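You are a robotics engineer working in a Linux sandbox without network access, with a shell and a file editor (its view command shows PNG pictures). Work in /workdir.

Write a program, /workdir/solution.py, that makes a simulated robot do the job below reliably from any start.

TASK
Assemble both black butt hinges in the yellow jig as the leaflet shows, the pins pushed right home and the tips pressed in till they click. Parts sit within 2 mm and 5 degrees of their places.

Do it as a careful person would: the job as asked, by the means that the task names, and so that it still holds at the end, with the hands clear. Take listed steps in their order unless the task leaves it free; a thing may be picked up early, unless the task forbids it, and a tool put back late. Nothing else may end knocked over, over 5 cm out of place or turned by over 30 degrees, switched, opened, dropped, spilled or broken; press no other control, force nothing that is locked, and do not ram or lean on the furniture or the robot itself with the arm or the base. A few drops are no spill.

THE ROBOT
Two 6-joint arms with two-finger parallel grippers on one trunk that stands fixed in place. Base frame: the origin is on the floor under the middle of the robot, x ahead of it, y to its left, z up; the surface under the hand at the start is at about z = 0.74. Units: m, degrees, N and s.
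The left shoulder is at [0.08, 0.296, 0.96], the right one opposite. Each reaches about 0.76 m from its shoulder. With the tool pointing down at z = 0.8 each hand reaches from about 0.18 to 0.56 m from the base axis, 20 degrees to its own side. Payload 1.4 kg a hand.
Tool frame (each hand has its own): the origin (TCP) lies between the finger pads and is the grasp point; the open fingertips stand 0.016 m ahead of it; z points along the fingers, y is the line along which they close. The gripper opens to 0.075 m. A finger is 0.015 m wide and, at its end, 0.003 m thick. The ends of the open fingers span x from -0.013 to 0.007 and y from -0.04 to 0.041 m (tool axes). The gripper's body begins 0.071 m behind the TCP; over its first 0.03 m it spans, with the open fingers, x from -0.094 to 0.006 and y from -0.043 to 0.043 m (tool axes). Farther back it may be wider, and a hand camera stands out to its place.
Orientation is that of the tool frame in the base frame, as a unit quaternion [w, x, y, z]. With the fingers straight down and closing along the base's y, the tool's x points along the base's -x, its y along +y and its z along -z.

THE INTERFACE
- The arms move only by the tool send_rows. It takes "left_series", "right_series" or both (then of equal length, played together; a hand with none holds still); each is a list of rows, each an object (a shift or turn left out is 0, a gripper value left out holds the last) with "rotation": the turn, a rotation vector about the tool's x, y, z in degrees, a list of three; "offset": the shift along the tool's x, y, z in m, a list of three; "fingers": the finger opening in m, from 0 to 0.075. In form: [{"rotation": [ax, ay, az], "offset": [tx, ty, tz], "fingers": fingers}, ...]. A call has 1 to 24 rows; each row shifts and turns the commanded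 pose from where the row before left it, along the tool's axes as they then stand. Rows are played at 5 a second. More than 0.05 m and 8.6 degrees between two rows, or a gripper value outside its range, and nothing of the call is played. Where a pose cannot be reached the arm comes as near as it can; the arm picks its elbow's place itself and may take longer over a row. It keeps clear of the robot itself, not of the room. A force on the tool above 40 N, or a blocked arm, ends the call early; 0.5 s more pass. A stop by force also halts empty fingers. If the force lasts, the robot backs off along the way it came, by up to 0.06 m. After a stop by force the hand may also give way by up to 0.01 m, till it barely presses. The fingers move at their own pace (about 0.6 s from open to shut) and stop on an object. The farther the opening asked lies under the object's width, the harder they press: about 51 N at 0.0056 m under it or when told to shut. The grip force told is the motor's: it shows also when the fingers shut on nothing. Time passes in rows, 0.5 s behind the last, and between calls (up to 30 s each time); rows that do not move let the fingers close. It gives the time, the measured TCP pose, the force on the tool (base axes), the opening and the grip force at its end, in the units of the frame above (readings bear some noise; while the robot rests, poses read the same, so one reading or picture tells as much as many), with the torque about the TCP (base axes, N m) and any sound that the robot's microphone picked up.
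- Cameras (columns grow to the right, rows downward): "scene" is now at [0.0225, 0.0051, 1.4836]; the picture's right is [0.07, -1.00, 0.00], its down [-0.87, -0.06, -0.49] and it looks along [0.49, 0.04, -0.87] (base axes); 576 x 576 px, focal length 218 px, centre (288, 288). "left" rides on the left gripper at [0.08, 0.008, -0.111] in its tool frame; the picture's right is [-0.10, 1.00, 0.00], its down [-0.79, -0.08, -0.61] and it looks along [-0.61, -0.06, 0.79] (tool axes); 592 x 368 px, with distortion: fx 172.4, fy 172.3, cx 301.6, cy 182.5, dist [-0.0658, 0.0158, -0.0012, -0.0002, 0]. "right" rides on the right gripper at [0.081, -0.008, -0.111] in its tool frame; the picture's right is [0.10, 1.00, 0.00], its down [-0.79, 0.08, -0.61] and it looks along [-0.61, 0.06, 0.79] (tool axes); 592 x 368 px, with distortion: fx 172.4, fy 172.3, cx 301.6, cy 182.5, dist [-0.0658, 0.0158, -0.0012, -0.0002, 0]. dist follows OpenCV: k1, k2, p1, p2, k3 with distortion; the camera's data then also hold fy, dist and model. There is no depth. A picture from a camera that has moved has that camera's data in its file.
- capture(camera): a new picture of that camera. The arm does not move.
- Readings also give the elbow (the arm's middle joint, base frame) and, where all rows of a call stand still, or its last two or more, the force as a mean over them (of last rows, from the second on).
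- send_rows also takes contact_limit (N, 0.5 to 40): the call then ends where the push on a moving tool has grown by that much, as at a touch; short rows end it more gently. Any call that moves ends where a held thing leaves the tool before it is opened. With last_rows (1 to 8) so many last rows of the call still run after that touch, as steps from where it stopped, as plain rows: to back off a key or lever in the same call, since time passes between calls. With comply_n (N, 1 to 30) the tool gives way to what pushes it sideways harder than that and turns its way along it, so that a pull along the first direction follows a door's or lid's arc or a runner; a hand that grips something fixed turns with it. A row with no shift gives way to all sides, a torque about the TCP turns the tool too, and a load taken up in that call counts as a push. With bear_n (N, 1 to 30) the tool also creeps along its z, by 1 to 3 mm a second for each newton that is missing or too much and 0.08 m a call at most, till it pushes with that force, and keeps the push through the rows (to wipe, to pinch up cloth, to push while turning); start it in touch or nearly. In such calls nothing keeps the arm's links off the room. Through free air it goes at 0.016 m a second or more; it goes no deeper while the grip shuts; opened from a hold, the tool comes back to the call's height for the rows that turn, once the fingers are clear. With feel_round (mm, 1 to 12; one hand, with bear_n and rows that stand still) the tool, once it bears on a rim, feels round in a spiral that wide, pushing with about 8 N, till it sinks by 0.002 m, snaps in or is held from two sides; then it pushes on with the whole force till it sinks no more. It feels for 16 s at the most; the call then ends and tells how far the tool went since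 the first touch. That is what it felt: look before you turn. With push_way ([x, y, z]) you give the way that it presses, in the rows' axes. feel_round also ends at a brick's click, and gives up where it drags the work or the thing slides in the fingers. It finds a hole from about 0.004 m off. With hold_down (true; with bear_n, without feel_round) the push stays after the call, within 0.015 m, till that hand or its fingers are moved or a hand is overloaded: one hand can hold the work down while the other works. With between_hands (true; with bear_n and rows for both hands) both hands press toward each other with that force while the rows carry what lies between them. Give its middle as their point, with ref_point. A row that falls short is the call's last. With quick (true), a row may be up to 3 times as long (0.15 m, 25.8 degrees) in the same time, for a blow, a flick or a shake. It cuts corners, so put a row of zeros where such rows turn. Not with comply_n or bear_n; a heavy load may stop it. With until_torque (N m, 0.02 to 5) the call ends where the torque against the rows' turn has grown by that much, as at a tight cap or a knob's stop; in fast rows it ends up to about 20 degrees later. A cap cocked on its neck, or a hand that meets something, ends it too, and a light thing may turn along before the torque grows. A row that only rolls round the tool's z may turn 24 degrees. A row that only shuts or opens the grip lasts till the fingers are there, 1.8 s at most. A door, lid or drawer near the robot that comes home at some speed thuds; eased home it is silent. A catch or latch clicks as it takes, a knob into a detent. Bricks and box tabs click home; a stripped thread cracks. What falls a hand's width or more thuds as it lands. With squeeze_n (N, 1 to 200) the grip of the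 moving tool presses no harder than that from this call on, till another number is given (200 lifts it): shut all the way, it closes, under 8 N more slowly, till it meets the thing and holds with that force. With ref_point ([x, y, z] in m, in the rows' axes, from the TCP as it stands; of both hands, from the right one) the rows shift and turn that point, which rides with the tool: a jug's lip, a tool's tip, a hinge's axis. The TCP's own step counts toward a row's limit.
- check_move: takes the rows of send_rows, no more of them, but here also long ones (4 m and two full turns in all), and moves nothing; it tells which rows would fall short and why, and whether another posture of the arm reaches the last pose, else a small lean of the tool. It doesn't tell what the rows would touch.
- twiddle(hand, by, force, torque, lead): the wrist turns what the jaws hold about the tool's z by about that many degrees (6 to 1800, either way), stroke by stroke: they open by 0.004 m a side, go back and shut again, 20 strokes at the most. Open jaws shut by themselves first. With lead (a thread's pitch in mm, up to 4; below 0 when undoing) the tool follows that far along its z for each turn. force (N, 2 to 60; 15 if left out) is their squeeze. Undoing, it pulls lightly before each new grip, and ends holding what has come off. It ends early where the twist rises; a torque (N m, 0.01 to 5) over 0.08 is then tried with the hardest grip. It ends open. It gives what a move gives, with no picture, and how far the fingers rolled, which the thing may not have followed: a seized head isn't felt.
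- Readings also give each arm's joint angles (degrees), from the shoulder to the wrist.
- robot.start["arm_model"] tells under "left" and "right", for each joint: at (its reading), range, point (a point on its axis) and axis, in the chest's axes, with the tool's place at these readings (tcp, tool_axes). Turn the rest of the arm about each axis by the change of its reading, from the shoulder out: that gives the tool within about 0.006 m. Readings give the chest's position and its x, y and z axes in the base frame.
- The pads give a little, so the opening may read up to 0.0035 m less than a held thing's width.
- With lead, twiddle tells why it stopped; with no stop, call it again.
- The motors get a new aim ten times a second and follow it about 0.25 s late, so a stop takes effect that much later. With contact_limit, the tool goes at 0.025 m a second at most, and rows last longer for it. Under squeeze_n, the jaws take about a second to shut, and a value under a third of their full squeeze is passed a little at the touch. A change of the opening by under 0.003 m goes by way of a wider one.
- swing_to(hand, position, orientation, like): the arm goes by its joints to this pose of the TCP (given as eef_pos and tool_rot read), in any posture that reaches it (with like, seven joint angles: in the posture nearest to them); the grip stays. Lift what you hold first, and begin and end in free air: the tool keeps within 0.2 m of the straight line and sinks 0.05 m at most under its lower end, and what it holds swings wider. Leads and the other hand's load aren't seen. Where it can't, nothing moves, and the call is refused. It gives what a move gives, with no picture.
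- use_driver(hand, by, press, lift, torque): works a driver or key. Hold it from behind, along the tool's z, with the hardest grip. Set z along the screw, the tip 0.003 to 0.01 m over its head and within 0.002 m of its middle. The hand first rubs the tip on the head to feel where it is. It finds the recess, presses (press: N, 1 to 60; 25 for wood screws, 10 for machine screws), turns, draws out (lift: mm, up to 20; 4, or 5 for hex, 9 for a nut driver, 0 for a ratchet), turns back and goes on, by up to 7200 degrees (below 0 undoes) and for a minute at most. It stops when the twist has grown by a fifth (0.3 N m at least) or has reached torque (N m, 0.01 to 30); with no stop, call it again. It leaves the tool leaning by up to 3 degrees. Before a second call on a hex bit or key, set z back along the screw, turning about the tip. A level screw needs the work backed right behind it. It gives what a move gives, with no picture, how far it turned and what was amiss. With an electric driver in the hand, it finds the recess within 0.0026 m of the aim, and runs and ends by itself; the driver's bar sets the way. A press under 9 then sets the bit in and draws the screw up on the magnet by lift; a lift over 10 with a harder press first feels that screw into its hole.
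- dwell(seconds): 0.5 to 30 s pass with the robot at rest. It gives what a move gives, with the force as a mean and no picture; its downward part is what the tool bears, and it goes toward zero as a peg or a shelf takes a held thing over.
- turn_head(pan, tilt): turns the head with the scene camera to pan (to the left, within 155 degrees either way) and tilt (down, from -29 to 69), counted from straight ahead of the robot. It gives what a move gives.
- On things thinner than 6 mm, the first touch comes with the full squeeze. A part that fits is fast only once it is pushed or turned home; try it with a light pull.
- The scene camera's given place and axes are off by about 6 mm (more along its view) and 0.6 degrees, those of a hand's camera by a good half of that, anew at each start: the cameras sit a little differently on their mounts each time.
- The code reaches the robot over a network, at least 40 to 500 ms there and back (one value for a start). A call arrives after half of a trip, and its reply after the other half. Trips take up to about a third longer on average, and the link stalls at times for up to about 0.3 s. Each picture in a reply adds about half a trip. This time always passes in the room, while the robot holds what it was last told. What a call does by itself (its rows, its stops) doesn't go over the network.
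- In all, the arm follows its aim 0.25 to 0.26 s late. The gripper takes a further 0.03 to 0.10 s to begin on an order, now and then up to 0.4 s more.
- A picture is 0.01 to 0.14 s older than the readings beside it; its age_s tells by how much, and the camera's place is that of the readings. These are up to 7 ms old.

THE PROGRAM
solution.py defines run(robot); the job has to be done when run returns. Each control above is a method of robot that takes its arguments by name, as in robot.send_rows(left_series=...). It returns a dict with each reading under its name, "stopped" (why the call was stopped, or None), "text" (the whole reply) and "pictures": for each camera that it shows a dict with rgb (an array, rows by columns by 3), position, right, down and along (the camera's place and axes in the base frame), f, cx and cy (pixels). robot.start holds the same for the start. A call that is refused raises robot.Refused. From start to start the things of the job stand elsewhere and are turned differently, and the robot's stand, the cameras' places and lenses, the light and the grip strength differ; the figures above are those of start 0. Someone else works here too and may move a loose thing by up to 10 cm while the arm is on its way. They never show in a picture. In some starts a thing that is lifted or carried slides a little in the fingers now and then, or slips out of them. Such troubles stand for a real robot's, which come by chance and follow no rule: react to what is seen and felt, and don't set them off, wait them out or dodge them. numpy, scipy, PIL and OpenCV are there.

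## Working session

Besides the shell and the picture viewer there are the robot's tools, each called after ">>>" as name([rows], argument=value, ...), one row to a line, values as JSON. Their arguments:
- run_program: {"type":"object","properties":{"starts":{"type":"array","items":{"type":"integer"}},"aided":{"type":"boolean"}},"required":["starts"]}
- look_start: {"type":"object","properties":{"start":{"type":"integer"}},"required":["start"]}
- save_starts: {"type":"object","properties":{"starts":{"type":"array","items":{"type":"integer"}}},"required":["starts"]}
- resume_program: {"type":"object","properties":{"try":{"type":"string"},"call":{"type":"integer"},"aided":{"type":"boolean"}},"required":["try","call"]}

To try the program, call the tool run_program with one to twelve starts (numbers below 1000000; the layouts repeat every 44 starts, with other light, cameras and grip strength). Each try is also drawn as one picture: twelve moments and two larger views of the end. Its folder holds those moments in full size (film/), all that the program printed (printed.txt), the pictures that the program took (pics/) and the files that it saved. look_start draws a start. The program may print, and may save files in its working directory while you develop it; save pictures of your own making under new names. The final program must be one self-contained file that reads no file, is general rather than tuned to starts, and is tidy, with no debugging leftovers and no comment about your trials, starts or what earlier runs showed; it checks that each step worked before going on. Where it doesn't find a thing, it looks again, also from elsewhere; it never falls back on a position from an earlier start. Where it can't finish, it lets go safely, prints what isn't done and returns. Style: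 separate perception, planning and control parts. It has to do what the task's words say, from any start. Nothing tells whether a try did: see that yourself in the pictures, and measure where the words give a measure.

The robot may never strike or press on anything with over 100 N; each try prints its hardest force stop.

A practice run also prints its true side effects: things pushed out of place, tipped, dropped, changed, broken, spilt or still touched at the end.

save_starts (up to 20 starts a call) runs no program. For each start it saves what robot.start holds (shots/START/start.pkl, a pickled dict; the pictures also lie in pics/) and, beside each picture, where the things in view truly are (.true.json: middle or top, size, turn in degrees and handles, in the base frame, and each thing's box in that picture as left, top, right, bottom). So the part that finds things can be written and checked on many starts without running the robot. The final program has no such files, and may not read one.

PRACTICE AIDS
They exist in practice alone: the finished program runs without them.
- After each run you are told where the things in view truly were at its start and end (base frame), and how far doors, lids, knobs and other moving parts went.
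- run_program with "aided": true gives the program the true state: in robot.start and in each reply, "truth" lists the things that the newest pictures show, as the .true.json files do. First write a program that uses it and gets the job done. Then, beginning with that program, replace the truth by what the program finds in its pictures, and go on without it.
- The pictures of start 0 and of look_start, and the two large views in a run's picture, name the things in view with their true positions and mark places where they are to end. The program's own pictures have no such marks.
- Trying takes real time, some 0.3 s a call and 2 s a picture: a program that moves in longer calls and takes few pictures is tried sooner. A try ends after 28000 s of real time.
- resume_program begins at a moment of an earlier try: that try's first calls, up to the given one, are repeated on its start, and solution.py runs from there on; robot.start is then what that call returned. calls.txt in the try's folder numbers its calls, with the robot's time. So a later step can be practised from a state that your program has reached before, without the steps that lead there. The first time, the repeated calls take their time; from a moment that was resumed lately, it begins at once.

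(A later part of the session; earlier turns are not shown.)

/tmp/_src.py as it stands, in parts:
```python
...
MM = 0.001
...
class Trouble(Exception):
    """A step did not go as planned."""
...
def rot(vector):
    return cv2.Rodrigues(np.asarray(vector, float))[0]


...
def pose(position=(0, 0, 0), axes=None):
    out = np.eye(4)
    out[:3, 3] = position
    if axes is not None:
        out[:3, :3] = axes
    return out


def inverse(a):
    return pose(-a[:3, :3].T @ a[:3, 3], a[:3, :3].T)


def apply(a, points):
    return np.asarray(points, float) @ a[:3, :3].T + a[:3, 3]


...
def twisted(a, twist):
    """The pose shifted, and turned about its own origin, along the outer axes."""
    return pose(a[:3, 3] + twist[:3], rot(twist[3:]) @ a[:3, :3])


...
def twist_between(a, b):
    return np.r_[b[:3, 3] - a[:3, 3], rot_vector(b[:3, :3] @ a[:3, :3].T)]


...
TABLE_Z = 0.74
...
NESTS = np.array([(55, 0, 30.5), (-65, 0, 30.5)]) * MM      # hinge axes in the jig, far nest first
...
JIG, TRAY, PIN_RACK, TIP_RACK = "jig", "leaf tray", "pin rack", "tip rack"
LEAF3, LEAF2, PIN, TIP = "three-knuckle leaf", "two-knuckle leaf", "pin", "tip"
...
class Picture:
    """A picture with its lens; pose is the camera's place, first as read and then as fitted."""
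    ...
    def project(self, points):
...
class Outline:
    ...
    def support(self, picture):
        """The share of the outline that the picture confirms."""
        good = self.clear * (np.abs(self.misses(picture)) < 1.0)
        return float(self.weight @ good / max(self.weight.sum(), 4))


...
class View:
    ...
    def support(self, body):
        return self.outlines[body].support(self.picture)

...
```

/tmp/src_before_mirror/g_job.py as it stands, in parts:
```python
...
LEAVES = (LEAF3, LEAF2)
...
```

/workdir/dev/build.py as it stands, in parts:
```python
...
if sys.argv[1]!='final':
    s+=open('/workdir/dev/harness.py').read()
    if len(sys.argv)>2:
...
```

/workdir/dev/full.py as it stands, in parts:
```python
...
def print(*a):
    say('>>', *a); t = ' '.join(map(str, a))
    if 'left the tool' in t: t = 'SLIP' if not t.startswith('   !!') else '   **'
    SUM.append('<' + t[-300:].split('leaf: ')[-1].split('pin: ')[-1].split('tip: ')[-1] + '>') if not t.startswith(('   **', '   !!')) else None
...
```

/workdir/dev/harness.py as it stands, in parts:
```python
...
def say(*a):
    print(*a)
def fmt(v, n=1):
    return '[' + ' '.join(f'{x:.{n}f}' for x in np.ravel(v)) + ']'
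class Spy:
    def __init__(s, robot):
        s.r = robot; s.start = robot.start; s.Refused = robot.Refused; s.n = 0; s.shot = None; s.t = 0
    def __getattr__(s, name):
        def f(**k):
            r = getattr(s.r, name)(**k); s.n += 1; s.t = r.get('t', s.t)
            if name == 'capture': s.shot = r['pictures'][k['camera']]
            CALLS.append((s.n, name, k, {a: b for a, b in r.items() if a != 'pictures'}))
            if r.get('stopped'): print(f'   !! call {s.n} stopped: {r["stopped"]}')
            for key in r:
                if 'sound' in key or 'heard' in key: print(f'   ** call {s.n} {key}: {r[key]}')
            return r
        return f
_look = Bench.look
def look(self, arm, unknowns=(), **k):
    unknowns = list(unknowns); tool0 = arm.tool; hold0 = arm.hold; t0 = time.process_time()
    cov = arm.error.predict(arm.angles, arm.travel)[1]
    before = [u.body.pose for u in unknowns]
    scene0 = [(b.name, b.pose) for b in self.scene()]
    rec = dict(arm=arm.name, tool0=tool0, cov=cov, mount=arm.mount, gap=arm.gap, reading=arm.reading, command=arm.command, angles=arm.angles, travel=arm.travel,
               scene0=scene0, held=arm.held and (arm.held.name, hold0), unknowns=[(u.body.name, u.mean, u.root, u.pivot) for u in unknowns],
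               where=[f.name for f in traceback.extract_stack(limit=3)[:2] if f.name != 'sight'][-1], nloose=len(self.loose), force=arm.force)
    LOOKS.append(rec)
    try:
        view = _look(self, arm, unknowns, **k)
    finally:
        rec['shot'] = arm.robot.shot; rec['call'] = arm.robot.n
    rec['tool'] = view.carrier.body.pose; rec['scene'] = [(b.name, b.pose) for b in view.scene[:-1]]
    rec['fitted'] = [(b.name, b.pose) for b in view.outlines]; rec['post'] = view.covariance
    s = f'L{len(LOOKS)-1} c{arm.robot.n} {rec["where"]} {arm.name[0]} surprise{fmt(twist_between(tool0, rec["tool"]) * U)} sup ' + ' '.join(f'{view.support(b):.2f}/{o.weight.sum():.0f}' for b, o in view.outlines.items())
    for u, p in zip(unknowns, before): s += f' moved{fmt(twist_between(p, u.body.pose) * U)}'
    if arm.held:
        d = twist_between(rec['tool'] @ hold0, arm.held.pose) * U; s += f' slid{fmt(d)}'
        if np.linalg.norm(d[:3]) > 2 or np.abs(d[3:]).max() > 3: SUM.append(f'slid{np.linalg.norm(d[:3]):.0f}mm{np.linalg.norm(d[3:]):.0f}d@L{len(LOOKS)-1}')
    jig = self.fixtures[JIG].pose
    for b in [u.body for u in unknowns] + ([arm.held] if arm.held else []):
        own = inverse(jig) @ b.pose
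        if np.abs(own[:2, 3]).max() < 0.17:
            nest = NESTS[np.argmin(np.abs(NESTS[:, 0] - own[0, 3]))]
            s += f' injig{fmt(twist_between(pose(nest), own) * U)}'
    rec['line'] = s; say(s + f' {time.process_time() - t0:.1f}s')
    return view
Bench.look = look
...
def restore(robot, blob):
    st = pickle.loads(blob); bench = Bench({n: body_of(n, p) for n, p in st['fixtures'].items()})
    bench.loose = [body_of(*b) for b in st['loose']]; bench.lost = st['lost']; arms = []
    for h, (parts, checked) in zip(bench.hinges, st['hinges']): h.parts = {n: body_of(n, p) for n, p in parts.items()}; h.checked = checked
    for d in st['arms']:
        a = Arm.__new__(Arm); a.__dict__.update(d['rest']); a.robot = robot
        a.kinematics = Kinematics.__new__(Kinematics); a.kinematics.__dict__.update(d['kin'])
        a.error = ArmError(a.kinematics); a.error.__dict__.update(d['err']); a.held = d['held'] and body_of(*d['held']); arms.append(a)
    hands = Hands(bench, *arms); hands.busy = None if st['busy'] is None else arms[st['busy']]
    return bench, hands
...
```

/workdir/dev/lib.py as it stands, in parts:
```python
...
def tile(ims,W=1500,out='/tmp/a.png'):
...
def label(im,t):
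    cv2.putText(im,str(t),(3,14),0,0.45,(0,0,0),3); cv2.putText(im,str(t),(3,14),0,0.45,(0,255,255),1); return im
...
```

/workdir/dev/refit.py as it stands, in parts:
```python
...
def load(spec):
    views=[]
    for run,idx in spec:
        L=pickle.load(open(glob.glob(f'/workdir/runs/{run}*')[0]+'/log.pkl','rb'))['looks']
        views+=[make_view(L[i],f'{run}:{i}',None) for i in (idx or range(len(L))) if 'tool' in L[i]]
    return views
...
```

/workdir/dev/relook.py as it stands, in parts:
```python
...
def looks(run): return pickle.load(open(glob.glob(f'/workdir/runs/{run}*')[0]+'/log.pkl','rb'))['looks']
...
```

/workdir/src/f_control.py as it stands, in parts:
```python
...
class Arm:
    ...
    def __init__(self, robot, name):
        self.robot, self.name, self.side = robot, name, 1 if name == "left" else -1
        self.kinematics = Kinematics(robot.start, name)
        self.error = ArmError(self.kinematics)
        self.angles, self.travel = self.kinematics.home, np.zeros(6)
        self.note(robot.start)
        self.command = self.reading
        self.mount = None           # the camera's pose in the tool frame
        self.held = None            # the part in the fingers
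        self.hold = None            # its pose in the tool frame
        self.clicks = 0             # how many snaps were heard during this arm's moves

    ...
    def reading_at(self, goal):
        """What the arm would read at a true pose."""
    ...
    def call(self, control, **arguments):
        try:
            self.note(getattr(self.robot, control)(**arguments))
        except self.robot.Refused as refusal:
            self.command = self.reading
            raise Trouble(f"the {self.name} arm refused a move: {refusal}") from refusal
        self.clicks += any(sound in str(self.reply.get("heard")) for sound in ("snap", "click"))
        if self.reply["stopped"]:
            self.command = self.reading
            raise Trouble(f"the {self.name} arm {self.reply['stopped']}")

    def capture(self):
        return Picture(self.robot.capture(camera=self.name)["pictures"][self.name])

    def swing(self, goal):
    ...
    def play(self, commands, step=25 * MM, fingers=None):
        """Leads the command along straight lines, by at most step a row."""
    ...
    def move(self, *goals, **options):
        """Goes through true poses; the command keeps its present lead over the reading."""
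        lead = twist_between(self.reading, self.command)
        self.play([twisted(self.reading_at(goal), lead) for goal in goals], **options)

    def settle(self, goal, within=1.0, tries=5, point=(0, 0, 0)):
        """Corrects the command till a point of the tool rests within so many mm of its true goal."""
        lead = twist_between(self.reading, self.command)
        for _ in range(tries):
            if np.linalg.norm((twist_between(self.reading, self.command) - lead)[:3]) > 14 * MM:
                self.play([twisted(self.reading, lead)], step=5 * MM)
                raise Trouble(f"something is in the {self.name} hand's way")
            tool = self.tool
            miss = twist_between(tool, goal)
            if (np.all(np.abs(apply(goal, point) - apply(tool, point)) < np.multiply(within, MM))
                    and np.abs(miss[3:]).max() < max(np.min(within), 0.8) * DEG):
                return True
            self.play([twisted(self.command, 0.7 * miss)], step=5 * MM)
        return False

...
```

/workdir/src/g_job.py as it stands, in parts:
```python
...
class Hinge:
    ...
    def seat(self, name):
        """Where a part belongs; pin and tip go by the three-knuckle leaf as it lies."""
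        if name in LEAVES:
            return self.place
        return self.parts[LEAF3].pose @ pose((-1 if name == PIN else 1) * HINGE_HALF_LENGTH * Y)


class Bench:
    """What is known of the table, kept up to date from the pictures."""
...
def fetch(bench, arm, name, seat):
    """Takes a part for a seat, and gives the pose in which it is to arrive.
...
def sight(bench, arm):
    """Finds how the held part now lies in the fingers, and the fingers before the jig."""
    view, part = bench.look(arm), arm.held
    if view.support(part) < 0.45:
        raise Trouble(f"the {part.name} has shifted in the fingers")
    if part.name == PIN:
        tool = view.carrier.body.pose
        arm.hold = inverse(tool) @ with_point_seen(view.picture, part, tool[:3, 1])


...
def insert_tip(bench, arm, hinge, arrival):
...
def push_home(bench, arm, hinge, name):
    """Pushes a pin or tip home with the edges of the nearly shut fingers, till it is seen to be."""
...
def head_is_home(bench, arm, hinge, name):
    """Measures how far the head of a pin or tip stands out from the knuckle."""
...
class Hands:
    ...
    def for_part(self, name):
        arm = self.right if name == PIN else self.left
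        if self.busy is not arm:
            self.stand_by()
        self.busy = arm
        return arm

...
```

View /tmp/a.png

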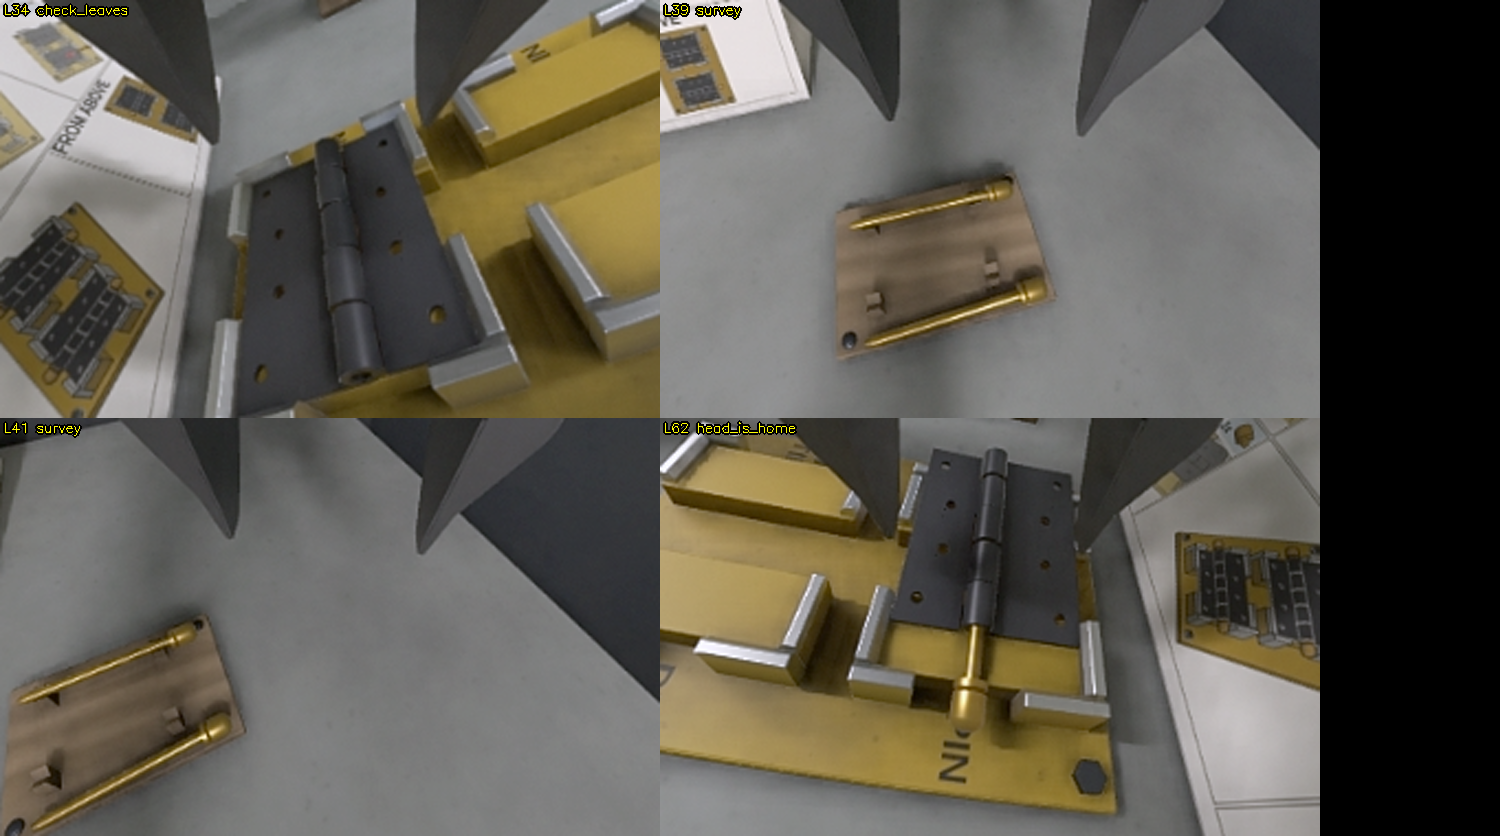

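```bash
cd /workdir; cat shots/0/pics/000_scene.true.json | python3 -c "
import json,sys
d=json.load(sys.stdin)
for t in (d if isinstance(d,list) else d.get('things',d)): print(t)" | cut -c1-260; grep -n "head_is_home\|gap" runs/018_start1/notes.txt | sed -n '25,40p' | cut -c1-200; grep -n "head_is_home" runs/018_start0/notes.txt | cut -c1-60 | sed -n '1,6p'
```

```text
{'name': 'three-knuckle leaf', 'centre': [0.497, 0.397, 0.764], 'size': [0.013, 0.052, 0.1], 'yaw': 8.0, 'tilt': 90, 'foot_top_z': [0.758, 0.771]}
{'name': 'two-knuckle leaf', 'centre': [0.414, 0.397, 0.764], 'size': [0.013, 0.042, 0.1], 'yaw': 179.0, 'tilt': 90, 'foot_top_z': [0.758, 0.771], 'box': [184, 281, 210, 293]}
{'name': 'button-head pin', 'centre': [0.431, -0.302, 0.764], 'size': [0.013, 0.013, 0.109], 'yaw': 10.0, 'tilt': 90, 'foot_top_z': [0.758, 0.771], 'box': [366, 291, 396, 295]}
{'name': 'three-knuckle leaf', 'centre': [0.497, 0.263, 0.764], 'size': [0.013, 0.052, 0.1], 'yaw': 8.0, 'tilt': 90, 'foot_top_z': [0.758, 0.771], 'box': [230, 265, 249, 277]}
{'name': 'two-knuckle leaf', 'centre': [0.414, 0.263, 0.764], 'size': [0.013, 0.042, 0.1], 'yaw': 179.0, 'tilt': 90, 'foot_top_z': [0.758, 0.771], 'box': [217, 283, 245, 295]}
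{'name': 'button-head pin', 'centre': [0.479, -0.302, 0.764], 'size': [0.013, 0.013, 0.109], 'yaw': 10.0, 'tilt': 90, 'foot_top_z': [0.758, 0.771], 'box': [365, 280, 394, 284]}
{'name': 'button tip', 'centre': [0.315, 0.296, 0.763], 'size': [0.013, 0.013, 0.023], 'yaw': 90.0, 'tilt': 90, 'foot_top_z': [0.757, 0.77]}
{'name': 'button tip', 'centre': [0.315, 0.24, 0.763], 'size': [0.013, 0.013, 0.023], 'yaw': 90.0, 'tilt': 90, 'foot_top_z': [0.757, 0.77]}
{'name': 'leaflet', 'centre': [0.72, 0.146, 0.873], 'size': [0.42, 0.193, 0.265], 'yaw': -89.0, 'tilt': 0, 'foot_top_z': [0.74, 1.005], 'box': [210, 170, 324, 252]}
365:L175 c1269 head_is_home r surprise[0.7 0.9 0.0 -0.2 -0.2 -0.1] sup 0.70/550 0.69/49 moved[0.0 1.1 0.0 0.0 -0.0 0.0] injig[0.2 0.5 0.0 0.0 -0.0 0.0] 0.5s
366:   gap 1.00
373:L177 c1291 head_is_home r surprise[0.6 -0.8 -0.3 -0.1 0.1 -0.2] sup 0.71/561 0.76/33 moved[-0.3 0.3 -0.0 0.0 0.0 -0.0] injig[-0.1 0.8 0.0 0.0 -0.0 0.0] 0.5s
374:   gap 19.25
382:L179 c1323 head_is_home r surprise[0.4 -0.1 0.1 0.2 -0.1 -0.0] sup 0.71/544 0.86/25 moved[-0.5 0.3 -0.0 0.0 -0.0 -0.0] injig[-0.6 1.1 0.0 0.0 -0.0 0.0] 0.6s
383:   gap 0.50
404:L189 c1388 head_is_home l surprise[-1.5 0.2 -0.5 0.1 0.0 -0.1] sup 0.67/489 0.86/33 moved[-0.2 -1.7 0.0 -0.0 -0.0 -0.0] injig[-0.8 -0.6 0.0 0.0 -0.0 -0.0] 1.0s
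405:   gap 22.50
412:L191 c1417 head_is_home l surprise[-0.8 -1.0 0.7 -0.0 -0.2 -0.1] sup 0.65/489 0.87/32 moved[-0.1 -0.2 0.0 -0.0 -0.0 0.0] injig[-0.9 -0.8 0.0 -0.0 -0.0 0.0] 0.7s
413:   gap 22.25
421:L193 c1446 head_is_home l surprise[0.5 0.4 0.0 -0.1 -0.1 0.1] sup 0.66/488 0.87/31 moved[0.1 0.0 0.0 -0.0 -0.0 -0.0] injig[-0.8 -0.8 0.0 -0.0 -0.0 0.0] 0.7s
422:   gap 22.25
429:L195 c1473 head_is_home l surprise[0.9 0.5 -0.2 -0.1 -0.1 0.0] sup 0.65/484 0.88/32 moved[-0.0 -0.1 0.0 -0.0 -0.0 0.0] injig[-0.9 -0.8 0.0 -0.0 -0.0 0.0] 0.7s
430:   gap 22.25
437:L197 c1500 head_is_home l surprise[0.7 0.2 -0.0 -0.1 -0.0 0.0] sup 0.67/483 0.93/32 moved[0.2 -0.1 0.0 -0.0 -0.0 -0.0] injig[-0.7 -0.9 0.0 -0.0 -0.0 -0.0] 0.8s
438:   gap 22.50
54:L30 c184 head_is_home r surprise[-2.4 -2.7 -1.1 -0.2 0.2 
62:L32 c211 head_is_home r surprise[-1.6 1.7 -0.9 0.0 0.0 0.
266:L108 c859 head_is_home r surprise[0.0 -0.4 -0.9 -0.1 -0.
274:L110 c887 head_is_home r surprise[0.3 -0.1 -0.0 0.0 -0.0
283:L112 c914 head_is_home r surprise[0.2 0.0 0.5 -0.0 0.1 -
291:L114 c940 head_is_home r surprise[0.4 -0.5 -0.1 0.0 0.0 
```

```bash
cd /workdir; cat > dev/heads.py <<'E'
# usage: heads.py run looks... : zoomed crops about the hinge end
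import sys; sys.path.insert(0,'/workdir/dev')
from relook import *
ims=[]
for spec in sys.argv[1:]:
    run,ids=spec.split(':'); L=looks(run)
    for i in map(int,ids.split(',')):
        r=L[i]; p=Picture(r['shot']); p.pose=r['tool']@r['mount']
        jig=r['scene0'][0][1]; side=1 if r['arm']=='left' else -1
        seats=[apply(jig,n+side*0.05*Y) for n in NESTS]; seat=min(seats,key=lambda s:abs(s[0]-r['unknowns'][0][1][0,3]))
        c=p.project(seat+side*0.005*Y).round().astype(int); S=7
        im=np.asarray(r['shot']['rgb'])[c[1]-25:c[1]+25,c[0]-25:c[0]+25]
        im=cv2.resize(im,None,fx=S,fy=S,interpolation=cv2.INTER_CUBIC).copy()
        for k in (0,16.5):
            ring=np.array([seat+side*k*MM*jig[:3,1]+rot(a*jig[:3,1])@Z*0.0064 for a in np.linspace(-1.5,1.5,9)])
            for q in p.project(ring): cv2.circle(im,tuple(np.round((q-c+25+0.5)*S-0.5).astype(int)),1,(255,0,0),-1)
        v=p.pose[:3,3]-seat
        ims.append(label(im[::-1,::-1].copy(),f'L{i} phi{np.degrees(np.arctan2(side*v[1],v[2])):.0f} d{np.linalg.norm(v)*1000:.0f}'))
tile(ims)
E
python3 dev/heads.py 018_start0:30,32,108,110 018_start1:175,179,189,197
```

```text
(no output)
```

View /tmp/a.png

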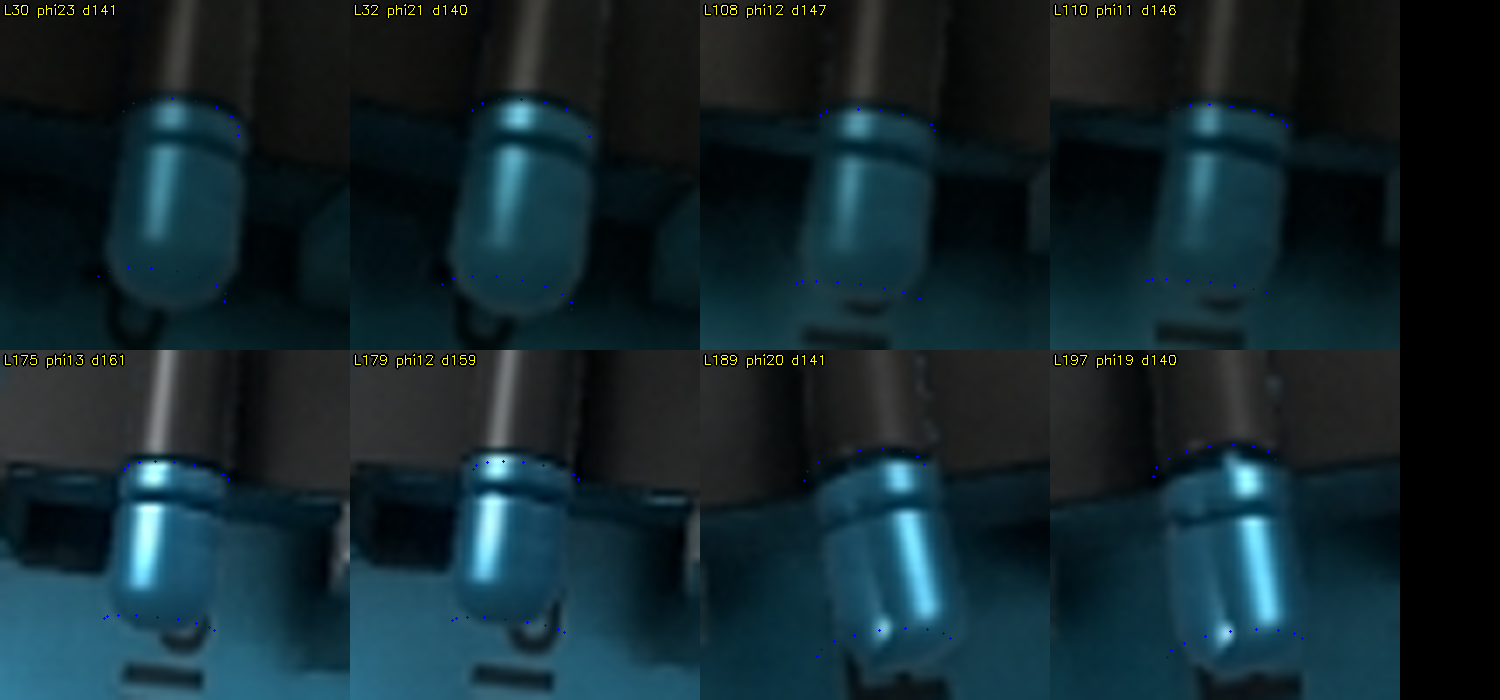

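```bash
cd /workdir; sed -n '384,432p' runs/018_start1/notes.txt | cut -c1-220; grep -n -i "tip\|snap\|push" runs/016*/printed.txt | cut -c1-200 | head -40
```

```text
=== tip c1323 t=1659.9
L180 c1326 survey l surprise[-1.0 0.3 -0.5 -0.1 -0.6 0.0] sup 0.90/189 0.4s
   see tip [319.5 141.3 763.4] yaw -2.0 tilt 0.0 True 1.1s
   see tip [319.1 196.9 763.4] yaw -2.7 tilt 0.0 True 1.1s
   plan (s30 l0>0) [1] grip [0.0 16.6 7.8] strain 0.0 0.0 0.3s
L181 c1328 take l surprise[-2.2 -1.5 -0.1 -0.1 -0.7 0.1] sup 0.79/125 1.00/12 moved[-1.8 -0.7 -0.0 0.0 0.0 1.5] 0.3s
L182 c1330 take l surprise[-0.2 1.5 -0.1 0.2 -0.3 0.2] sup 0.79/119 0.96/14 moved[-0.1 0.2 -0.0 0.0 0.0 0.1] 0.4s
L183 c1333 take l surprise[0.9 -0.2 0.6 0.1 -0.2 0.2] sup 0.82/125 0.89/12 moved[0.1 0.3 -0.0 -0.0 0.0 0.0] 0.5s
L184 c1338 take l surprise[0.4 0.6 0.1 -0.3 -0.0 0.2] sup 0.84/143 1.00/7 slid[0.0 -0.2 -0.3 0.8 -0.0 0.0] 0.5s
L185 c1340 approaches l surprise[1.4 -1.6 1.6 1.0 0.1 -0.2] sup 0.83/440 0.99/7 slid[0.0 -0.1 -0.4 0.7 -0.0 -0.0] injig[4.4 66.8 33.1 1.5 -0.1 -0.3] 0.6s
L186 c1342 approaches l surprise[0.1 -0.7 -0.1 0.4 -0.0 0.1] sup 0.83/445 0.81/7 slid[0.0 0.1 0.5 -0.9 -0.0 0.0] injig[0.6 64.2 1.7 -0.2 -0.4 0.0] 0.7s
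L187 c1347 approaches l surprise[-0.8 0.3 -0.4 0.0 0.0 0.0] sup 0.82/460 0.77/7 slid[-0.0 0.0 0.1 -0.2 -0.0 -0.0] injig[-0.7 61.2 -0.7 -0.1 -0.1 0.1] 0.6s
   feed False c1352-1358 short 2.1 till 2.0 miss [-0.6 2.1 0.7 0.5 0.5 0.3] F [-1.8 4.7 3.2] lead [4 -11 -0 -2 -0 -0]
   push F [-3.1 7.0 3.2] moved [-0.1 -1.8 0.4 -0.0 -0.0 -0.1] 
>>    ** call 1360 heard: snap
   push F [-3.4 8.8 2.4] moved [-0.3 -4.2 -0.0 -1.1 -0.4 -0.3] snap
L188 c1367 push_home l surprise[-1.1 -1.3 -0.2 0.1 0.1 -0.2] sup 0.82/430 0.6s
   feed False c1371-1378 short -1.3 till -3.0 miss [0.7 -1.3 -0.2 1.0 0.2 0.6] F [-1.4 4.3 2.4] lead [0 -12 0 -2 0 -1]
   push F [0.3 6.7 2.1] moved [-0.3 -1.1 0.4 -0.2 -0.0 -0.2] 
   push F [-0.6 8.8 3.3] moved [0.1 -1.0 -0.0 -0.4 -0.2 -0.1] 
L189 c1388 head_is_home l surprise[-1.5 0.2 -0.5 0.1 0.0 -0.1] sup 0.67/489 0.86/33 moved[-0.2 -1.7 0.0 -0.0 -0.0 -0.0] injig[-0.8 -0.6 0.0 0.0 -0.0 -0.0] 1.0s
   gap 22.50
L190 c1391 push_home l surprise[-1.2 -1.4 0.1 0.1 0.0 -0.3] sup 0.82/367 0.5s
   feed False c1395-1405 short -0.1 till -3.0 miss [1.1 -0.1 -0.8 1.4 0.2 0.9] F [-0.4 4.6 3.5] lead [-1 -19 1 -3 0 -2]
   push F [-1.4 8.5 3.2] moved [0.0 -0.9 0.7 -0.1 -0.1 -0.1] 
   push F [-0.6 11.6 3.3] moved [-0.2 -0.9 -0.0 -0.1 -0.1 -0.2] 
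   push F [-0.3 13.8 4.5] moved [0.3 -1.1 0.5 -0.1 0.1 -0.1] 
   push F [0.8 14.1 5.2] moved [0.1 -1.1 0.8 -0.2 -0.0 -0.2] 
L191 c1417 head_is_home l surprise[-0.8 -1.0 0.7 -0.0 -0.2 -0.1] sup 0.65/489 0.87/32 moved[-0.1 -0.2 0.0 -0.0 -0.0 0.0] injig[-0.9 -0.8 0.0 -0.0 -0.0 0.0] 0.7s
   gap 22.25
L192 c1420 push_home l surprise[-0.3 -0.4 -0.0 0.0 0.1 -0.1] sup 0.80/368 0.5s
   feed False c1423-1433 short -0.2 till -3.0 miss [0.1 -0.2 0.5 1.4 0.2 0.7] F [0.4 4.8 4.3] lead [1 -18 -1 -3 0 -2]
   push F [-0.5 8.5 4.6] moved [0.1 -1.1 0.2 -0.2 -0.0 -0.0] 
   push F [-1.8 10.6 3.6] moved [-0.1 -0.7 -0.0 0.0 0.1 -0.4] 
   push F [0.4 11.3 4.6] moved [0.0 -0.9 0.2 -0.2 -0.0 -0.1] 
   push F [0.0 16.0 4.3] moved [0.3 -1.0 0.5 -0.4 -0.3 -0.2] 
   push F [-2.8 21.9 5.1] moved [-0.4 -1.3 0.4 -0.1 0.1 -0.0] 
L193 c1446 head_is_home l surprise[0.5 0.4 0.0 -0.1 -0.1 0.1] sup 0.66/488 0.87/31 moved[0.1 0.0 0.0 -0.0 -0.0 -0.0] injig[-0.8 -0.8 0.0 -0.0 -0.0 0.0] 0.7s
   gap 22.25
>> near hinge, tip: the tip stays short of home
=== tip c1449 t=1824.7
L194 c1451 push_home l surprise[-1.1 -1.4 0.5 -0.1 0.1 -0.2] sup 0.84/359 0.7s
   feed False c1453-1463 short -0.3 till -3.0 miss [0.4 -0.3 0.1 1.4 0.4 0.8] F [-0.2 5.5 3.1] lead [1 -21 -0 -4 -0 -2]
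   push F [0.1 9.7 4.4] moved [0.0 -0.8 0.1 -0.2 -0.1 -0.1] 
   push F [-0.7 12.3 2.5] moved [0.2 -1.3 0.8 -0.1 0.1 -0.0] 
L195 c1473 head_is_home l surprise[0.9 0.5 -0.2 -0.1 -0.1 0.0] sup 0.65/484 0.88/32 moved[-0.0 -0.1 0.0 -0.0 -0.0 0.0] injig[-0.9 -0.8 0.0 -0.0 -0.0 0.0] 0.7s
   gap 22.25
L196 c1475 push_home l surprise[-0.6 -0.3 -0.4 0.1 0.1 -0.2] sup 0.84/360 0.5s
   feed False c1478-1488 short 0.0 till -3.0 miss [-0.9 0.0 -1.0 1.3 0.4 0.6] F [-1.2 4.5 1.7] lead [4 -18 3 -3 -0 -1]
28:L10 c58 edge_push r surprise[-1.2 1.3 0.8 -0.1 -0.1 0.1] sup 0.65/310 0.2s
29:L11 c61 edge_push r surprise[-0.5 0.3 -0.2 -0.1 -0.1 -0.2] sup 0.66/312 0.2s
34:L12 c68 edge_push r surprise[0.8 -1.6 -0.5 -0.1 0.0 -0.2] sup 0.65/353 0.2s
37:L13 c71 edge_push r surprise[0.3 -0.1 0.2 0.0 -0.1 -0.1] sup 0.65/351 0.2s
55:   ** call 105 heard: snap
56:F1 miss [-1.7 -2.1 1.7 -0.7 0.2 0.0] F [-0.3 9.5 1.8] lead [0 -50 14 -10 -2 -5] gap 0.0114 ['heard: snap']
64:L27 c120 edge_push l surprise[-0.5 -1.2 1.3 -0.2 0.1 -0.6] sup 0.73/316 0.2s
65:L28 c122 edge_push l surprise[-0.0 -0.5 -0.3 0.0 0.0 -0.3] sup 0.77/304 0.2s
70:L29 c128 edge_push l surprise[0.6 1.2 0.1 -0.1 -0.1 0.1] sup 0.77/328 0.2s
74:L30 c132 edge_push l surprise[0.6 5.0 -1.6 0.5 0.1 0.4] sup 0.77/332 0.2s
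78:L31 c136 edge_push l surprise[0.7 -1.2 1.1 -0.4 -0.3 0.0] sup 0.77/333 0.2s
```

```bash
cd /workdir; ls runs; sed -n 40,90p runs/016*/printed.txt | cut -c1-210; ls dev; python3 - <<'E'
import pickle,numpy as np
d=pickle.load(open('/workdir/runs/018_start1/log.pkl','rb'))
for n,name,k,r in d['calls'][1350:1367]:
    print(n,name,[ (np.round(np.array(x['offset'])*1000,1).tolist(),x.get('fingers')) for x in k.get('left_series',[])][:1],len(k.get('left_series',[])),r.get('left_eef_pos'),r.get('left_tool_rot'),r.get('left_force'),r.get('left_finger_gap'),r.get('heard'))
E
```

```text
002_start1
005_start0
006_start0
007_start34
008_start0
009_start13
010_start0
011_start0
012_start0
013_start0
014_start0
015_start0
016_start0
017_start0
017_start1
018_start0
018_start1
L15 c80 survey l surprise[-1.2 -5.2 -0.1 -0.2 -0.6 0.2] sup 0.98/148 0.1s
L16 c82 take l surprise[2.4 0.1 -0.2 0.1 -0.7 0.6] sup 0.94/122 0.95/12 moved[2.9 3.2 -0.0 0.0 0.0 1.0] 0.1s
L17 c84 take l surprise[0.5 -0.1 -0.0 0.3 -0.3 -0.0] sup 0.93/135 0.95/12 moved[-0.0 0.6 -0.0 -0.0 -0.0 0.2] 0.1s
L18 c88 take l surprise[0.6 0.8 -0.0 -0.1 -0.1 0.2] sup 0.94/144 1.00/7 slid[0.0 -0.2 0.1 0.4 0.0 -0.0] 0.1s
L19 c90 enter l surprise[2.3 4.5 -0.2 -0.3 -0.4 -0.6] sup 0.73/324 1.00/7 slid[0.1 -0.1 -0.2 0.3 -0.0 -0.0] injig[3.3 70.2 34.4 -0.3 -1.1 -0.6] 0.2s
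L20 c94 enter l surprise[0.0 0.2 -0.5 0.2 0.0 0.1] sup 0.76/343 1.00/7 slid[-0.0 -0.3 0.7 0.2 0.0 0.0] injig[-0.1 63.9 -0.6 0.5 -0.1 0.0] 0.2s
L21 c96 enter l surprise[0.0 0.6 0.3 -0.0 -0.0 -0.0] sup 0.74/355 1.00/7 slid[0.0 0.2 -0.0 -0.4 -0.0 0.0] injig[0.3 61.5 -0.5 -0.2 -0.2 0.0] 0.3s
aim 0 0 True miss [-0.3 0.5 0.4 -0.2 0.2 0.1] F [-1.0 0.6 -0.3] lead [-1 -1 -1 -0 0 -0] gap 0.0114 []
   short 7.5 lag 1.6 miss [-0.0 0.0 0.4 -0.2 0.3 0.2] F [-1.4 0.7 1.5] lead [-1 -3 -1 0 0 -0] gap 0.0114 []
   short 5.8 lag 2.8 miss [0.3 -0.1 0.2 0.3 0.3 0.2] F [-3.8 1.8 1.5] lead [-1 -4 -1 -0 0 -0] gap 0.0114 []
   short 4.9 lag 5.0 miss [-0.3 -0.1 0.4 0.4 0.2 0.4] F [-0.5 1.6 1.2] lead [-1 -6 -1 -1 -0 -1] gap 0.0114 []
   short 4.3 lag 7.4 miss [-0.1 -0.2 0.9 0.9 0.3 0.4] F [-1.4 2.9 1.7] lead [-1 -9 -2 -1 -0 -1] gap 0.0114 []
   short 4.1 lag 10.2 miss [-0.2 -0.2 0.7 0.9 0.3 0.4] F [-1.3 3.5 1.3] lead [-1 -11 -2 -2 -0 -1] gap 0.0114 []
L22 c103 run l surprise[0.3 1.4 0.1 0.2 -0.0 0.1] sup 0.73/381 0.89/7 slid[-0.0 0.3 0.2 -0.9 -0.0 0.0] injig[0.1 55.7 0.7 0.2 0.3 0.6] 0.2s
F0 miss [-0.9 2.0 1.0 -0.3 0.3 0.3] F [-0.8 6.0 1.5] lead [1 -31 6 -6 -1 -3] gap 0.0114 []
   ** call 105 heard: snap
F1 miss [-1.7 -2.1 1.7 -0.7 0.2 0.0] F [-0.3 9.5 1.8] lead [0 -50 14 -10 -2 -5] gap 0.0114 ['heard: snap']
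L23 c106 run l surprise[0.6 3.6 -1.1 0.3 0.1 0.2] sup 0.72/393 1.00/7 slid[0.1 0.1 -0.2 -0.0 -0.0 0.0] injig[-1.1 51.4 0.5 -0.4 0.3 0.2] 0.2s
F2 miss [-1.4 -0.8 1.0 -0.7 0.3 -0.0] F [-1.8 13.1 0.3] lead [-2 -71 23 -14 -3 -7] gap 0.0114 []
F3 miss [-1.4 -2.6 1.4 -1.0 0.5 0.1] F [-2.0 16.4 1.3] lead [-5 -92 34 -17 -4 -10] gap 0.0114 []
L24 c109 run l surprise[0.3 4.0 -1.0 0.6 0.1 0.3] sup 0.71/392 1.00/7 slid[0.0 -0.0 -0.0 0.1 0.0 0.0] injig[-1.2 51.2 0.4 -0.4 0.5 0.4] 0.3s
back miss [-1.8 4.8 -0.8 -0.0 0.4 0.5] F [-2.9 2.1 1.1] lead [1 -8 -2 -1 -0 -1] gap 0.0114 []
L25 c111 run l surprise[0.7 -3.3 1.2 -0.3 -0.3 -0.2] sup 0.71/390 1.00/7 slid[-0.0 0.0 0.1 -0.1 -0.0 0.0] injig[-1.1 51.4 0.5 -0.4 0.2 0.3] 0.2s
L26 c118 run l surprise[2.4 4.3 -1.5 0.1 0.0 -1.1] sup 0.84/360 0.58/19 moved[3.6 -2.4 0.0 -0.0 0.0 0.0] injig[3.6 49.5 0.0 -0.0 0.0 0.0] 0.2s
L27 c120 edge_push l surprise[-0.5 -1.2 1.3 -0.2 0.1 -0.6] sup 0.73/316 0.2s
L28 c122 edge_push l surprise[-0.0 -0.5 -0.3 0.0 0.0 -0.3] sup 0.77/304 0.2s
near miss [-0.5 9.7 -0.3 -0.2 0.3 -0.0] F [-0.5 0.3 1.4] lead [-1 -1 -1 0 0 0] gap 0.0038 []
near miss [-1.4 7.8 -0.5 -0.1 0.5 0.1] F [-0.8 -0.3 0.4] lead [0 -2 -1 0 0 -0] gap 0.0038 []
near miss [-1.4 4.5 -1.0 -0.2 0.6 0.1] F [-0.7 0.4 0.1] lead [0 -1 -1 0 0 -0] gap 0.0038 []
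near miss [-0.5 1.5 -1.5 -0.3 0.5 0.0] F [-1.1 0.5 -0.2] lead [-1 -1 -0 0 0 0] gap 0.0038 []
L29 c128 edge_push l surprise[0.6 1.2 0.1 -0.1 -0.1 0.1] sup 0.77/328 0.2s
F0 miss [-0.8 0.2 -1.8 -0.5 0.4 -0.0] F [1.1 3.9 1.8] lead [1 -21 7 -4 -1 -2] gap 0.0042 []
F1 miss [-1.7 -2.5 -0.8 -0.8 0.7 -0.0] F [-1.1 8.6 1.4] lead [1 -41 14 -7 -2 -4] gap 0.0042 []
F2 miss [-1.3 -4.3 -0.0 -1.0 0.4 -0.3] F [-2.1 11.2 0.3] lead [-1 -61 23 -11 -3 -7] gap 0.0042 []
L30 c132 edge_push l surprise[0.6 5.0 -1.6 0.5 0.1 0.4] sup 0.77/332 0.2s
F3 miss [-1.3 -2.4 -1.2 -0.8 0.4 -0.4] F [0.3 14.3 0.3] lead [-4 -80 32 -15 -3 -9] gap 0.0042 []
F4 miss [-1.7 -4.4 -0.6 -1.0 0.4 -0.6] F [2.0 18.1 0.2] lead [-8 -100 42 -18 -4 -11] gap 0.0042 []
back miss [-0.7 2.3 -1.9 -0.0 0.4 -0.0] F [-2.0 0.5 0.7] lead [-0 1 -1 0 0 0] gap 0.004 []
L31 c136 edge_push l surprise[0.7 -1.2 1.1 -0.4 -0.3 0.0] sup 0.77/333 0.2s
L32 c141 run l surprise[0.3 0.3 0.1 0.1 -0.0 0.0] sup 0.82/365 0.53/16 moved[3.6 -1.0 0.0 -0.0 0.0 0.0] injig[3.6 48.9 0.0 -0.0 0.0 0.0] 0.3s
allfit.pkl
build.py
fing.pkl
fingfit.py
fingfit2.py
fric.py
full.py
geo.py
grid.py
harness.py
heads.py
kin.py
lib.py
logm.py
mont.py
old
refit.py
relook.py
show.py
stats.py
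t_gap.py
x1.py
x2.py
x3.py
x4.py
x5.py
1351 send_rows [([0.6, -0.3, 0.3], None)] 1 [0.382, 0.0038, 0.7791] [0.196, 0.669, 0.69, -0.196] [1.3, -0.8, -1.1] 0.0113 None
1352 send_rows [([0.9, -0.1, -0.2], None)] 1 [0.3817, 0.0048, 0.7787] [0.194, 0.668, 0.691, -0.196] [-1.0, -0.7, -0.7] 0.0113 None
1353 send_rows [([-1.3, -0.0, 0.8], None)] 2 [0.3816, 0.0038, 0.7789] [0.193, 0.669, 0.69, -0.196] [-0.1, 0.7, 0.0] 0.0113 None
1354 send_rows [([-1.2, -0.0, 0.9], None)] 2 [0.3815, 0.0013, 0.7794] [0.195, 0.669, 0.69, -0.196] [-1.2, 1.4, 0.6] 0.0113 None
1355 send_rows [([-1.2, -0.0, 1.0], None)] 2 [0.3811, -0.0005, 0.7794] [0.188, 0.667, 0.695, -0.194] [0.0, 1.7, 1.3] 0.0113 None
1356 send_rows [([-1.2, 0.1, 1.0], None)] 2 [0.381, -0.0013, 0.7794] [0.186, 0.667, 0.695, -0.193] [-1.0, 3.0, 1.2] 0.0113 None
1357 send_rows [([-1.9, 0.3, 1.6], None)] 1 [0.3809, -0.0017, 0.7793] [0.187, 0.667, 0.696, -0.193] [-0.7, 3.2, 2.5] 0.0113 None
1358 send_rows [([-1.5, 0.3, 1.4], None)] 1 [0.3811, -0.0021, 0.7793] [0.187, 0.667, 0.695, -0.194] [-1.8, 4.7, 3.2] 0.0113 None
1359 send_rows [([-4.9, 0.6, 0.5], None)] 4 [0.381, -0.0039, 0.7797] [0.187, 0.667, 0.694, -0.194] [-3.1, 7.0, 3.2] 0.0113 None
1360 send_rows [([-4.9, 0.6, 0.6], None)] 4 [0.3807, -0.0081, 0.7797] [0.195, 0.668, 0.69, -0.199] [-3.4, 8.8, 2.4] 0.0113 snap
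1361 send_rows [([7.7, -1.4, -1.6], None)] 5 [0.3812, -0.0062, 0.7796] [0.193, 0.667, 0.693, -0.194] [0.7, 1.8, 3.0] 0.0113 None
1362 send_rows [([0.0, 0.0, 0.0], 0.022)] 1 [0.3812, -0.0057, 0.7795] [0.193, 0.667, 0.693, -0.195] [-0.1, -0.2, 0.1] 0.0216 None
1363 send_rows [([-0.3, -0.0, -7.2], None)] 3 [0.3822, -0.0025, 0.7935] [0.2, 0.671, 0.687, -0.195] [0.3, -0.4, -0.8] 0.0216 None
1364 send_rows [([1.4, -0.4, -2.9], None)] 2 [0.3803, 0.0038, 0.7959] [0.192, 0.669, 0.691, -0.196] [-0.2, -0.6, -0.1] 0.0216 None
1365 send_rows [([-3.5, -0.2, -5.5], None)] 2 [0.3784, 0.0052, 0.8069] [0.189, 0.669, 0.692, -0.196] [2.1, -1.3, -1.1] 0.0216 None
1366 send_rows [([10.6, 3.7, -9.1], 0.003)] 1 [0.385, 0.0177, 0.8109] [0.195, 0.668, 0.692, -0.194] [0.8, 0.2, 0.3] 0.0031 None
1367 capture [] 0 None None None None None
```

```bash
cd /workdir; python3 - <<'E'
import re
def sub(path, old, new):
    s=open(path).read(); assert s.count(old)==1,(path,old,s.count(old)); open(path,'w').write(s.replace(old,new))
f='src/f_control.py'
sub(f,'''        self.command = self.reading
        self.mount = None ''','''        self.command = self.reading
        self.lead = np.zeros(6)     # how far the command lies from the reading in free air
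        self.mount = None ''')
sub(f,'''            raise Trouble(f"the {self.name} arm {self.reply['stopped']}")
''','''            raise Trouble(f"the {self.name} arm {self.reply['stopped']}")
        if "out of reach" in self.reply["text"]:
            self.command = self.reading
            raise Trouble(f"the {self.name} arm fell short of a pose")
''')
sub(f,'''        """Goes through true poses; the command keeps its present lead over the reading."""
        lead = twist_between(self.reading, self.command)
        self.play([twisted(self.reading_at(goal), lead) for goal in goals], **options)
''','''        """Goes through true poses."""
        self.play([twisted(self.reading_at(goal), self.lead) for goal in goals], **options)
''')
sub(f,'''        lead = twist_between(self.reading, self.command)
        for _ in range(tries):
            if np.linalg.norm((twist_between(self.reading, self.command) - lead)[:3]) > 14 * MM:
                self.play([twisted(self.reading, lead)], step=5 * MM)
                raise Trouble(f"something is in the {self.name} hand's way")
''','''        for _ in range(tries):
            lead = twist_between(self.reading, self.command)
            if np.linalg.norm(lead[:3]) > 20 * MM:
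                self.play([self.reading], step=5 * MM)
                raise Trouble(f"something is in the {self.name} hand's way")
''')
sub(f,'''                return True
            self.play([twisted(self.command, 0.7 * miss)], step=5 * MM)
''','''                self.lead = (self.lead + lead) / 2
                return True
            self.play([twisted(self.command, 0.7 * miss)], step=5 * MM)
''')
g='src/g_job.py'
sub(g,'''    if view.support(part) < 0.45:
        raise Trouble(f"the {part.name} has shifted''','''    if view.support(part) < 0.45 and part.name in LEAVES:
        raise Trouble(f"the {part.name} has shifted''')
h='dev/harness.py'
sub(h,'''a.robot = robot
''','''a.robot = robot; a.__dict__.setdefault('lead', np.zeros(6))
''')
sub(h,'''    rec['line'] = s; say(s + f' {time.process_time() - t0:.1f}s')
''','''    rec['truth'] = arm.robot.truth
    for b in ([arm.held] if arm.held else []) + [u.body for u in unknowns]:
        s += truth_of(self, arm.robot, b)
    rec['line'] = s; say(s + f' {time.process_time() - t0:.1f}s')
''')
sub(h,'''s.shot = None; s.t = 0''','''s.shot = None; s.t = 0; s.truth = None''')
sub(h,'''            if name == 'capture': s.shot = r['pictures'][k['camera']]
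''','''            if name == 'capture': s.shot = r['pictures'][k['camera']]; s.truth = r.get('truth')
''')
sub(h,'''_look = Bench.look
''','''def truth_of(bench, robot, b):
    """true middle minus believed middle, both from the jig"""
    things = [t for t in robot.truth or [] if b.name in t['name']]
    if not things: return ''
    jig = bench.fixtures[JIG].pose; true_jig = np.r_[np.round((jig[:2, 3] - (0.45, 0.03)) / 0.05) * 0.05 + (0.45, 0.03), TABLE_Z]
    own = np.array({LEAF3: (19.6, 0, 0), LEAF2: (-14.6, 0, 0), PIN: (0, 38, 0), TIP: (0, 5, 0)}[b.name]) * MM
    mine = apply(inverse(jig) @ b.pose, own) + true_jig
    t = min(things, key=lambda t: np.linalg.norm(t['centre'] - mine))
    return f" TRUE{fmt((t['centre'] - true_jig) * 1000, 0)} err{fmt((mine - t['centre']) * 1000)} tilt{t['tilt']} z{t['foot_top_z']}"
_look = Bench.look
''')
E
cat > dev/x6.py <<'E'
exec(open('/dev/null').read())
E
cat dev/full.py > dev/x6.py; cat >> dev/x6.py <<'E'
def peek(bench, arm, hinge, label):
    say('--', label)
    try: head_is_home(bench, arm, hinge, TIP)
    except Trouble as t: say(t)
    say('   truth', [(t['name'][:9], t['centre'], t['tilt'], t['foot_top_z']) for t in arm.robot.truth or [] if abs(t['centre'][1] - 0.03) < 0.08 and t['centre'][0] > 0.46])
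@guarded
def _go(robot):
    bench, hands = restore(robot, BLOB); hinge = bench.hinges[0]; arm = hands.for_part(TIP)
    arrival = fetch(bench, arm, TIP, hinge.seat(TIP))
    insert_tip(bench, arm, hinge, arrival)
    peek(bench, arm, hinge, 'after release')
    try: push_home(bench, arm, hinge, TIP)
    except Trouble as t: say(t)
    peek(bench, arm, hinge, 'after push')
E
python3 dev/build.py dev/x6.py runs/018_start0 211
```

```text
316130
```

>>> resume_program(try="018_start0", call=211, aided=true)

```text
start 0: the program ran to its end; ended at 478 s after 201 calls; force stops 0; side effects: none; picture: runs/019_start0/film.png
truly, at the start (base frame, m): three-knuckle leaf middle [0.497, 0.397, 0.764], turned 8.0 degrees; two-knuckle leaf middle [0.414, 0.397, 0.764], turned 179.0 degrees; button-head pin middle [0.431, -0.302, 0.764], turned 10.0 degrees; three-knuckle leaf middle [0.497, 0.263, 0.764], turned 8.0 degrees; two-knuckle leaf middle [0.414, 0.263, 0.764], turned 179.0 degrees; button-head pin middle [0.479, -0.302, 0.764], turned 10.0 degrees; button tip middle [0.315, 0.296, 0.763], turned 90.0 degrees; button tip middle [0.315, 0.24, 0.763], turned 90.0 degrees; leaflet middle [0.72, 0.146, 0.873], turned -89.0 degrees
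truly, at the end (base frame, m): three-knuckle leaf middle [0.497, 0.397, 0.764], turned 8.0 degrees; two-knuckle leaf middle [0.414, 0.397, 0.764], turned 179.0 degrees; button-head pin middle [0.505, 0.017, 0.77], turned 176.0 degrees; three-knuckle leaf middle [0.524, 0.03, 0.77], turned -5.0 degrees; two-knuckle leaf middle [0.49, 0.03, 0.77], turned -180.0 degrees; button-head pin middle [0.479, -0.302, 0.764], turned 10.0 degrees; button tip middle [0.503, 0.085, 0.77], turned 7.0 degrees; leaflet middle [0.72, 0.146, 0.873], turned -89.0 degrees
|t slid2mm1d@L7 slid2mm1d@L8 slid2mm6d@L10 5! snap11 g23.2 g21.2 g21.5 g21.2 g21.0 t=None
```

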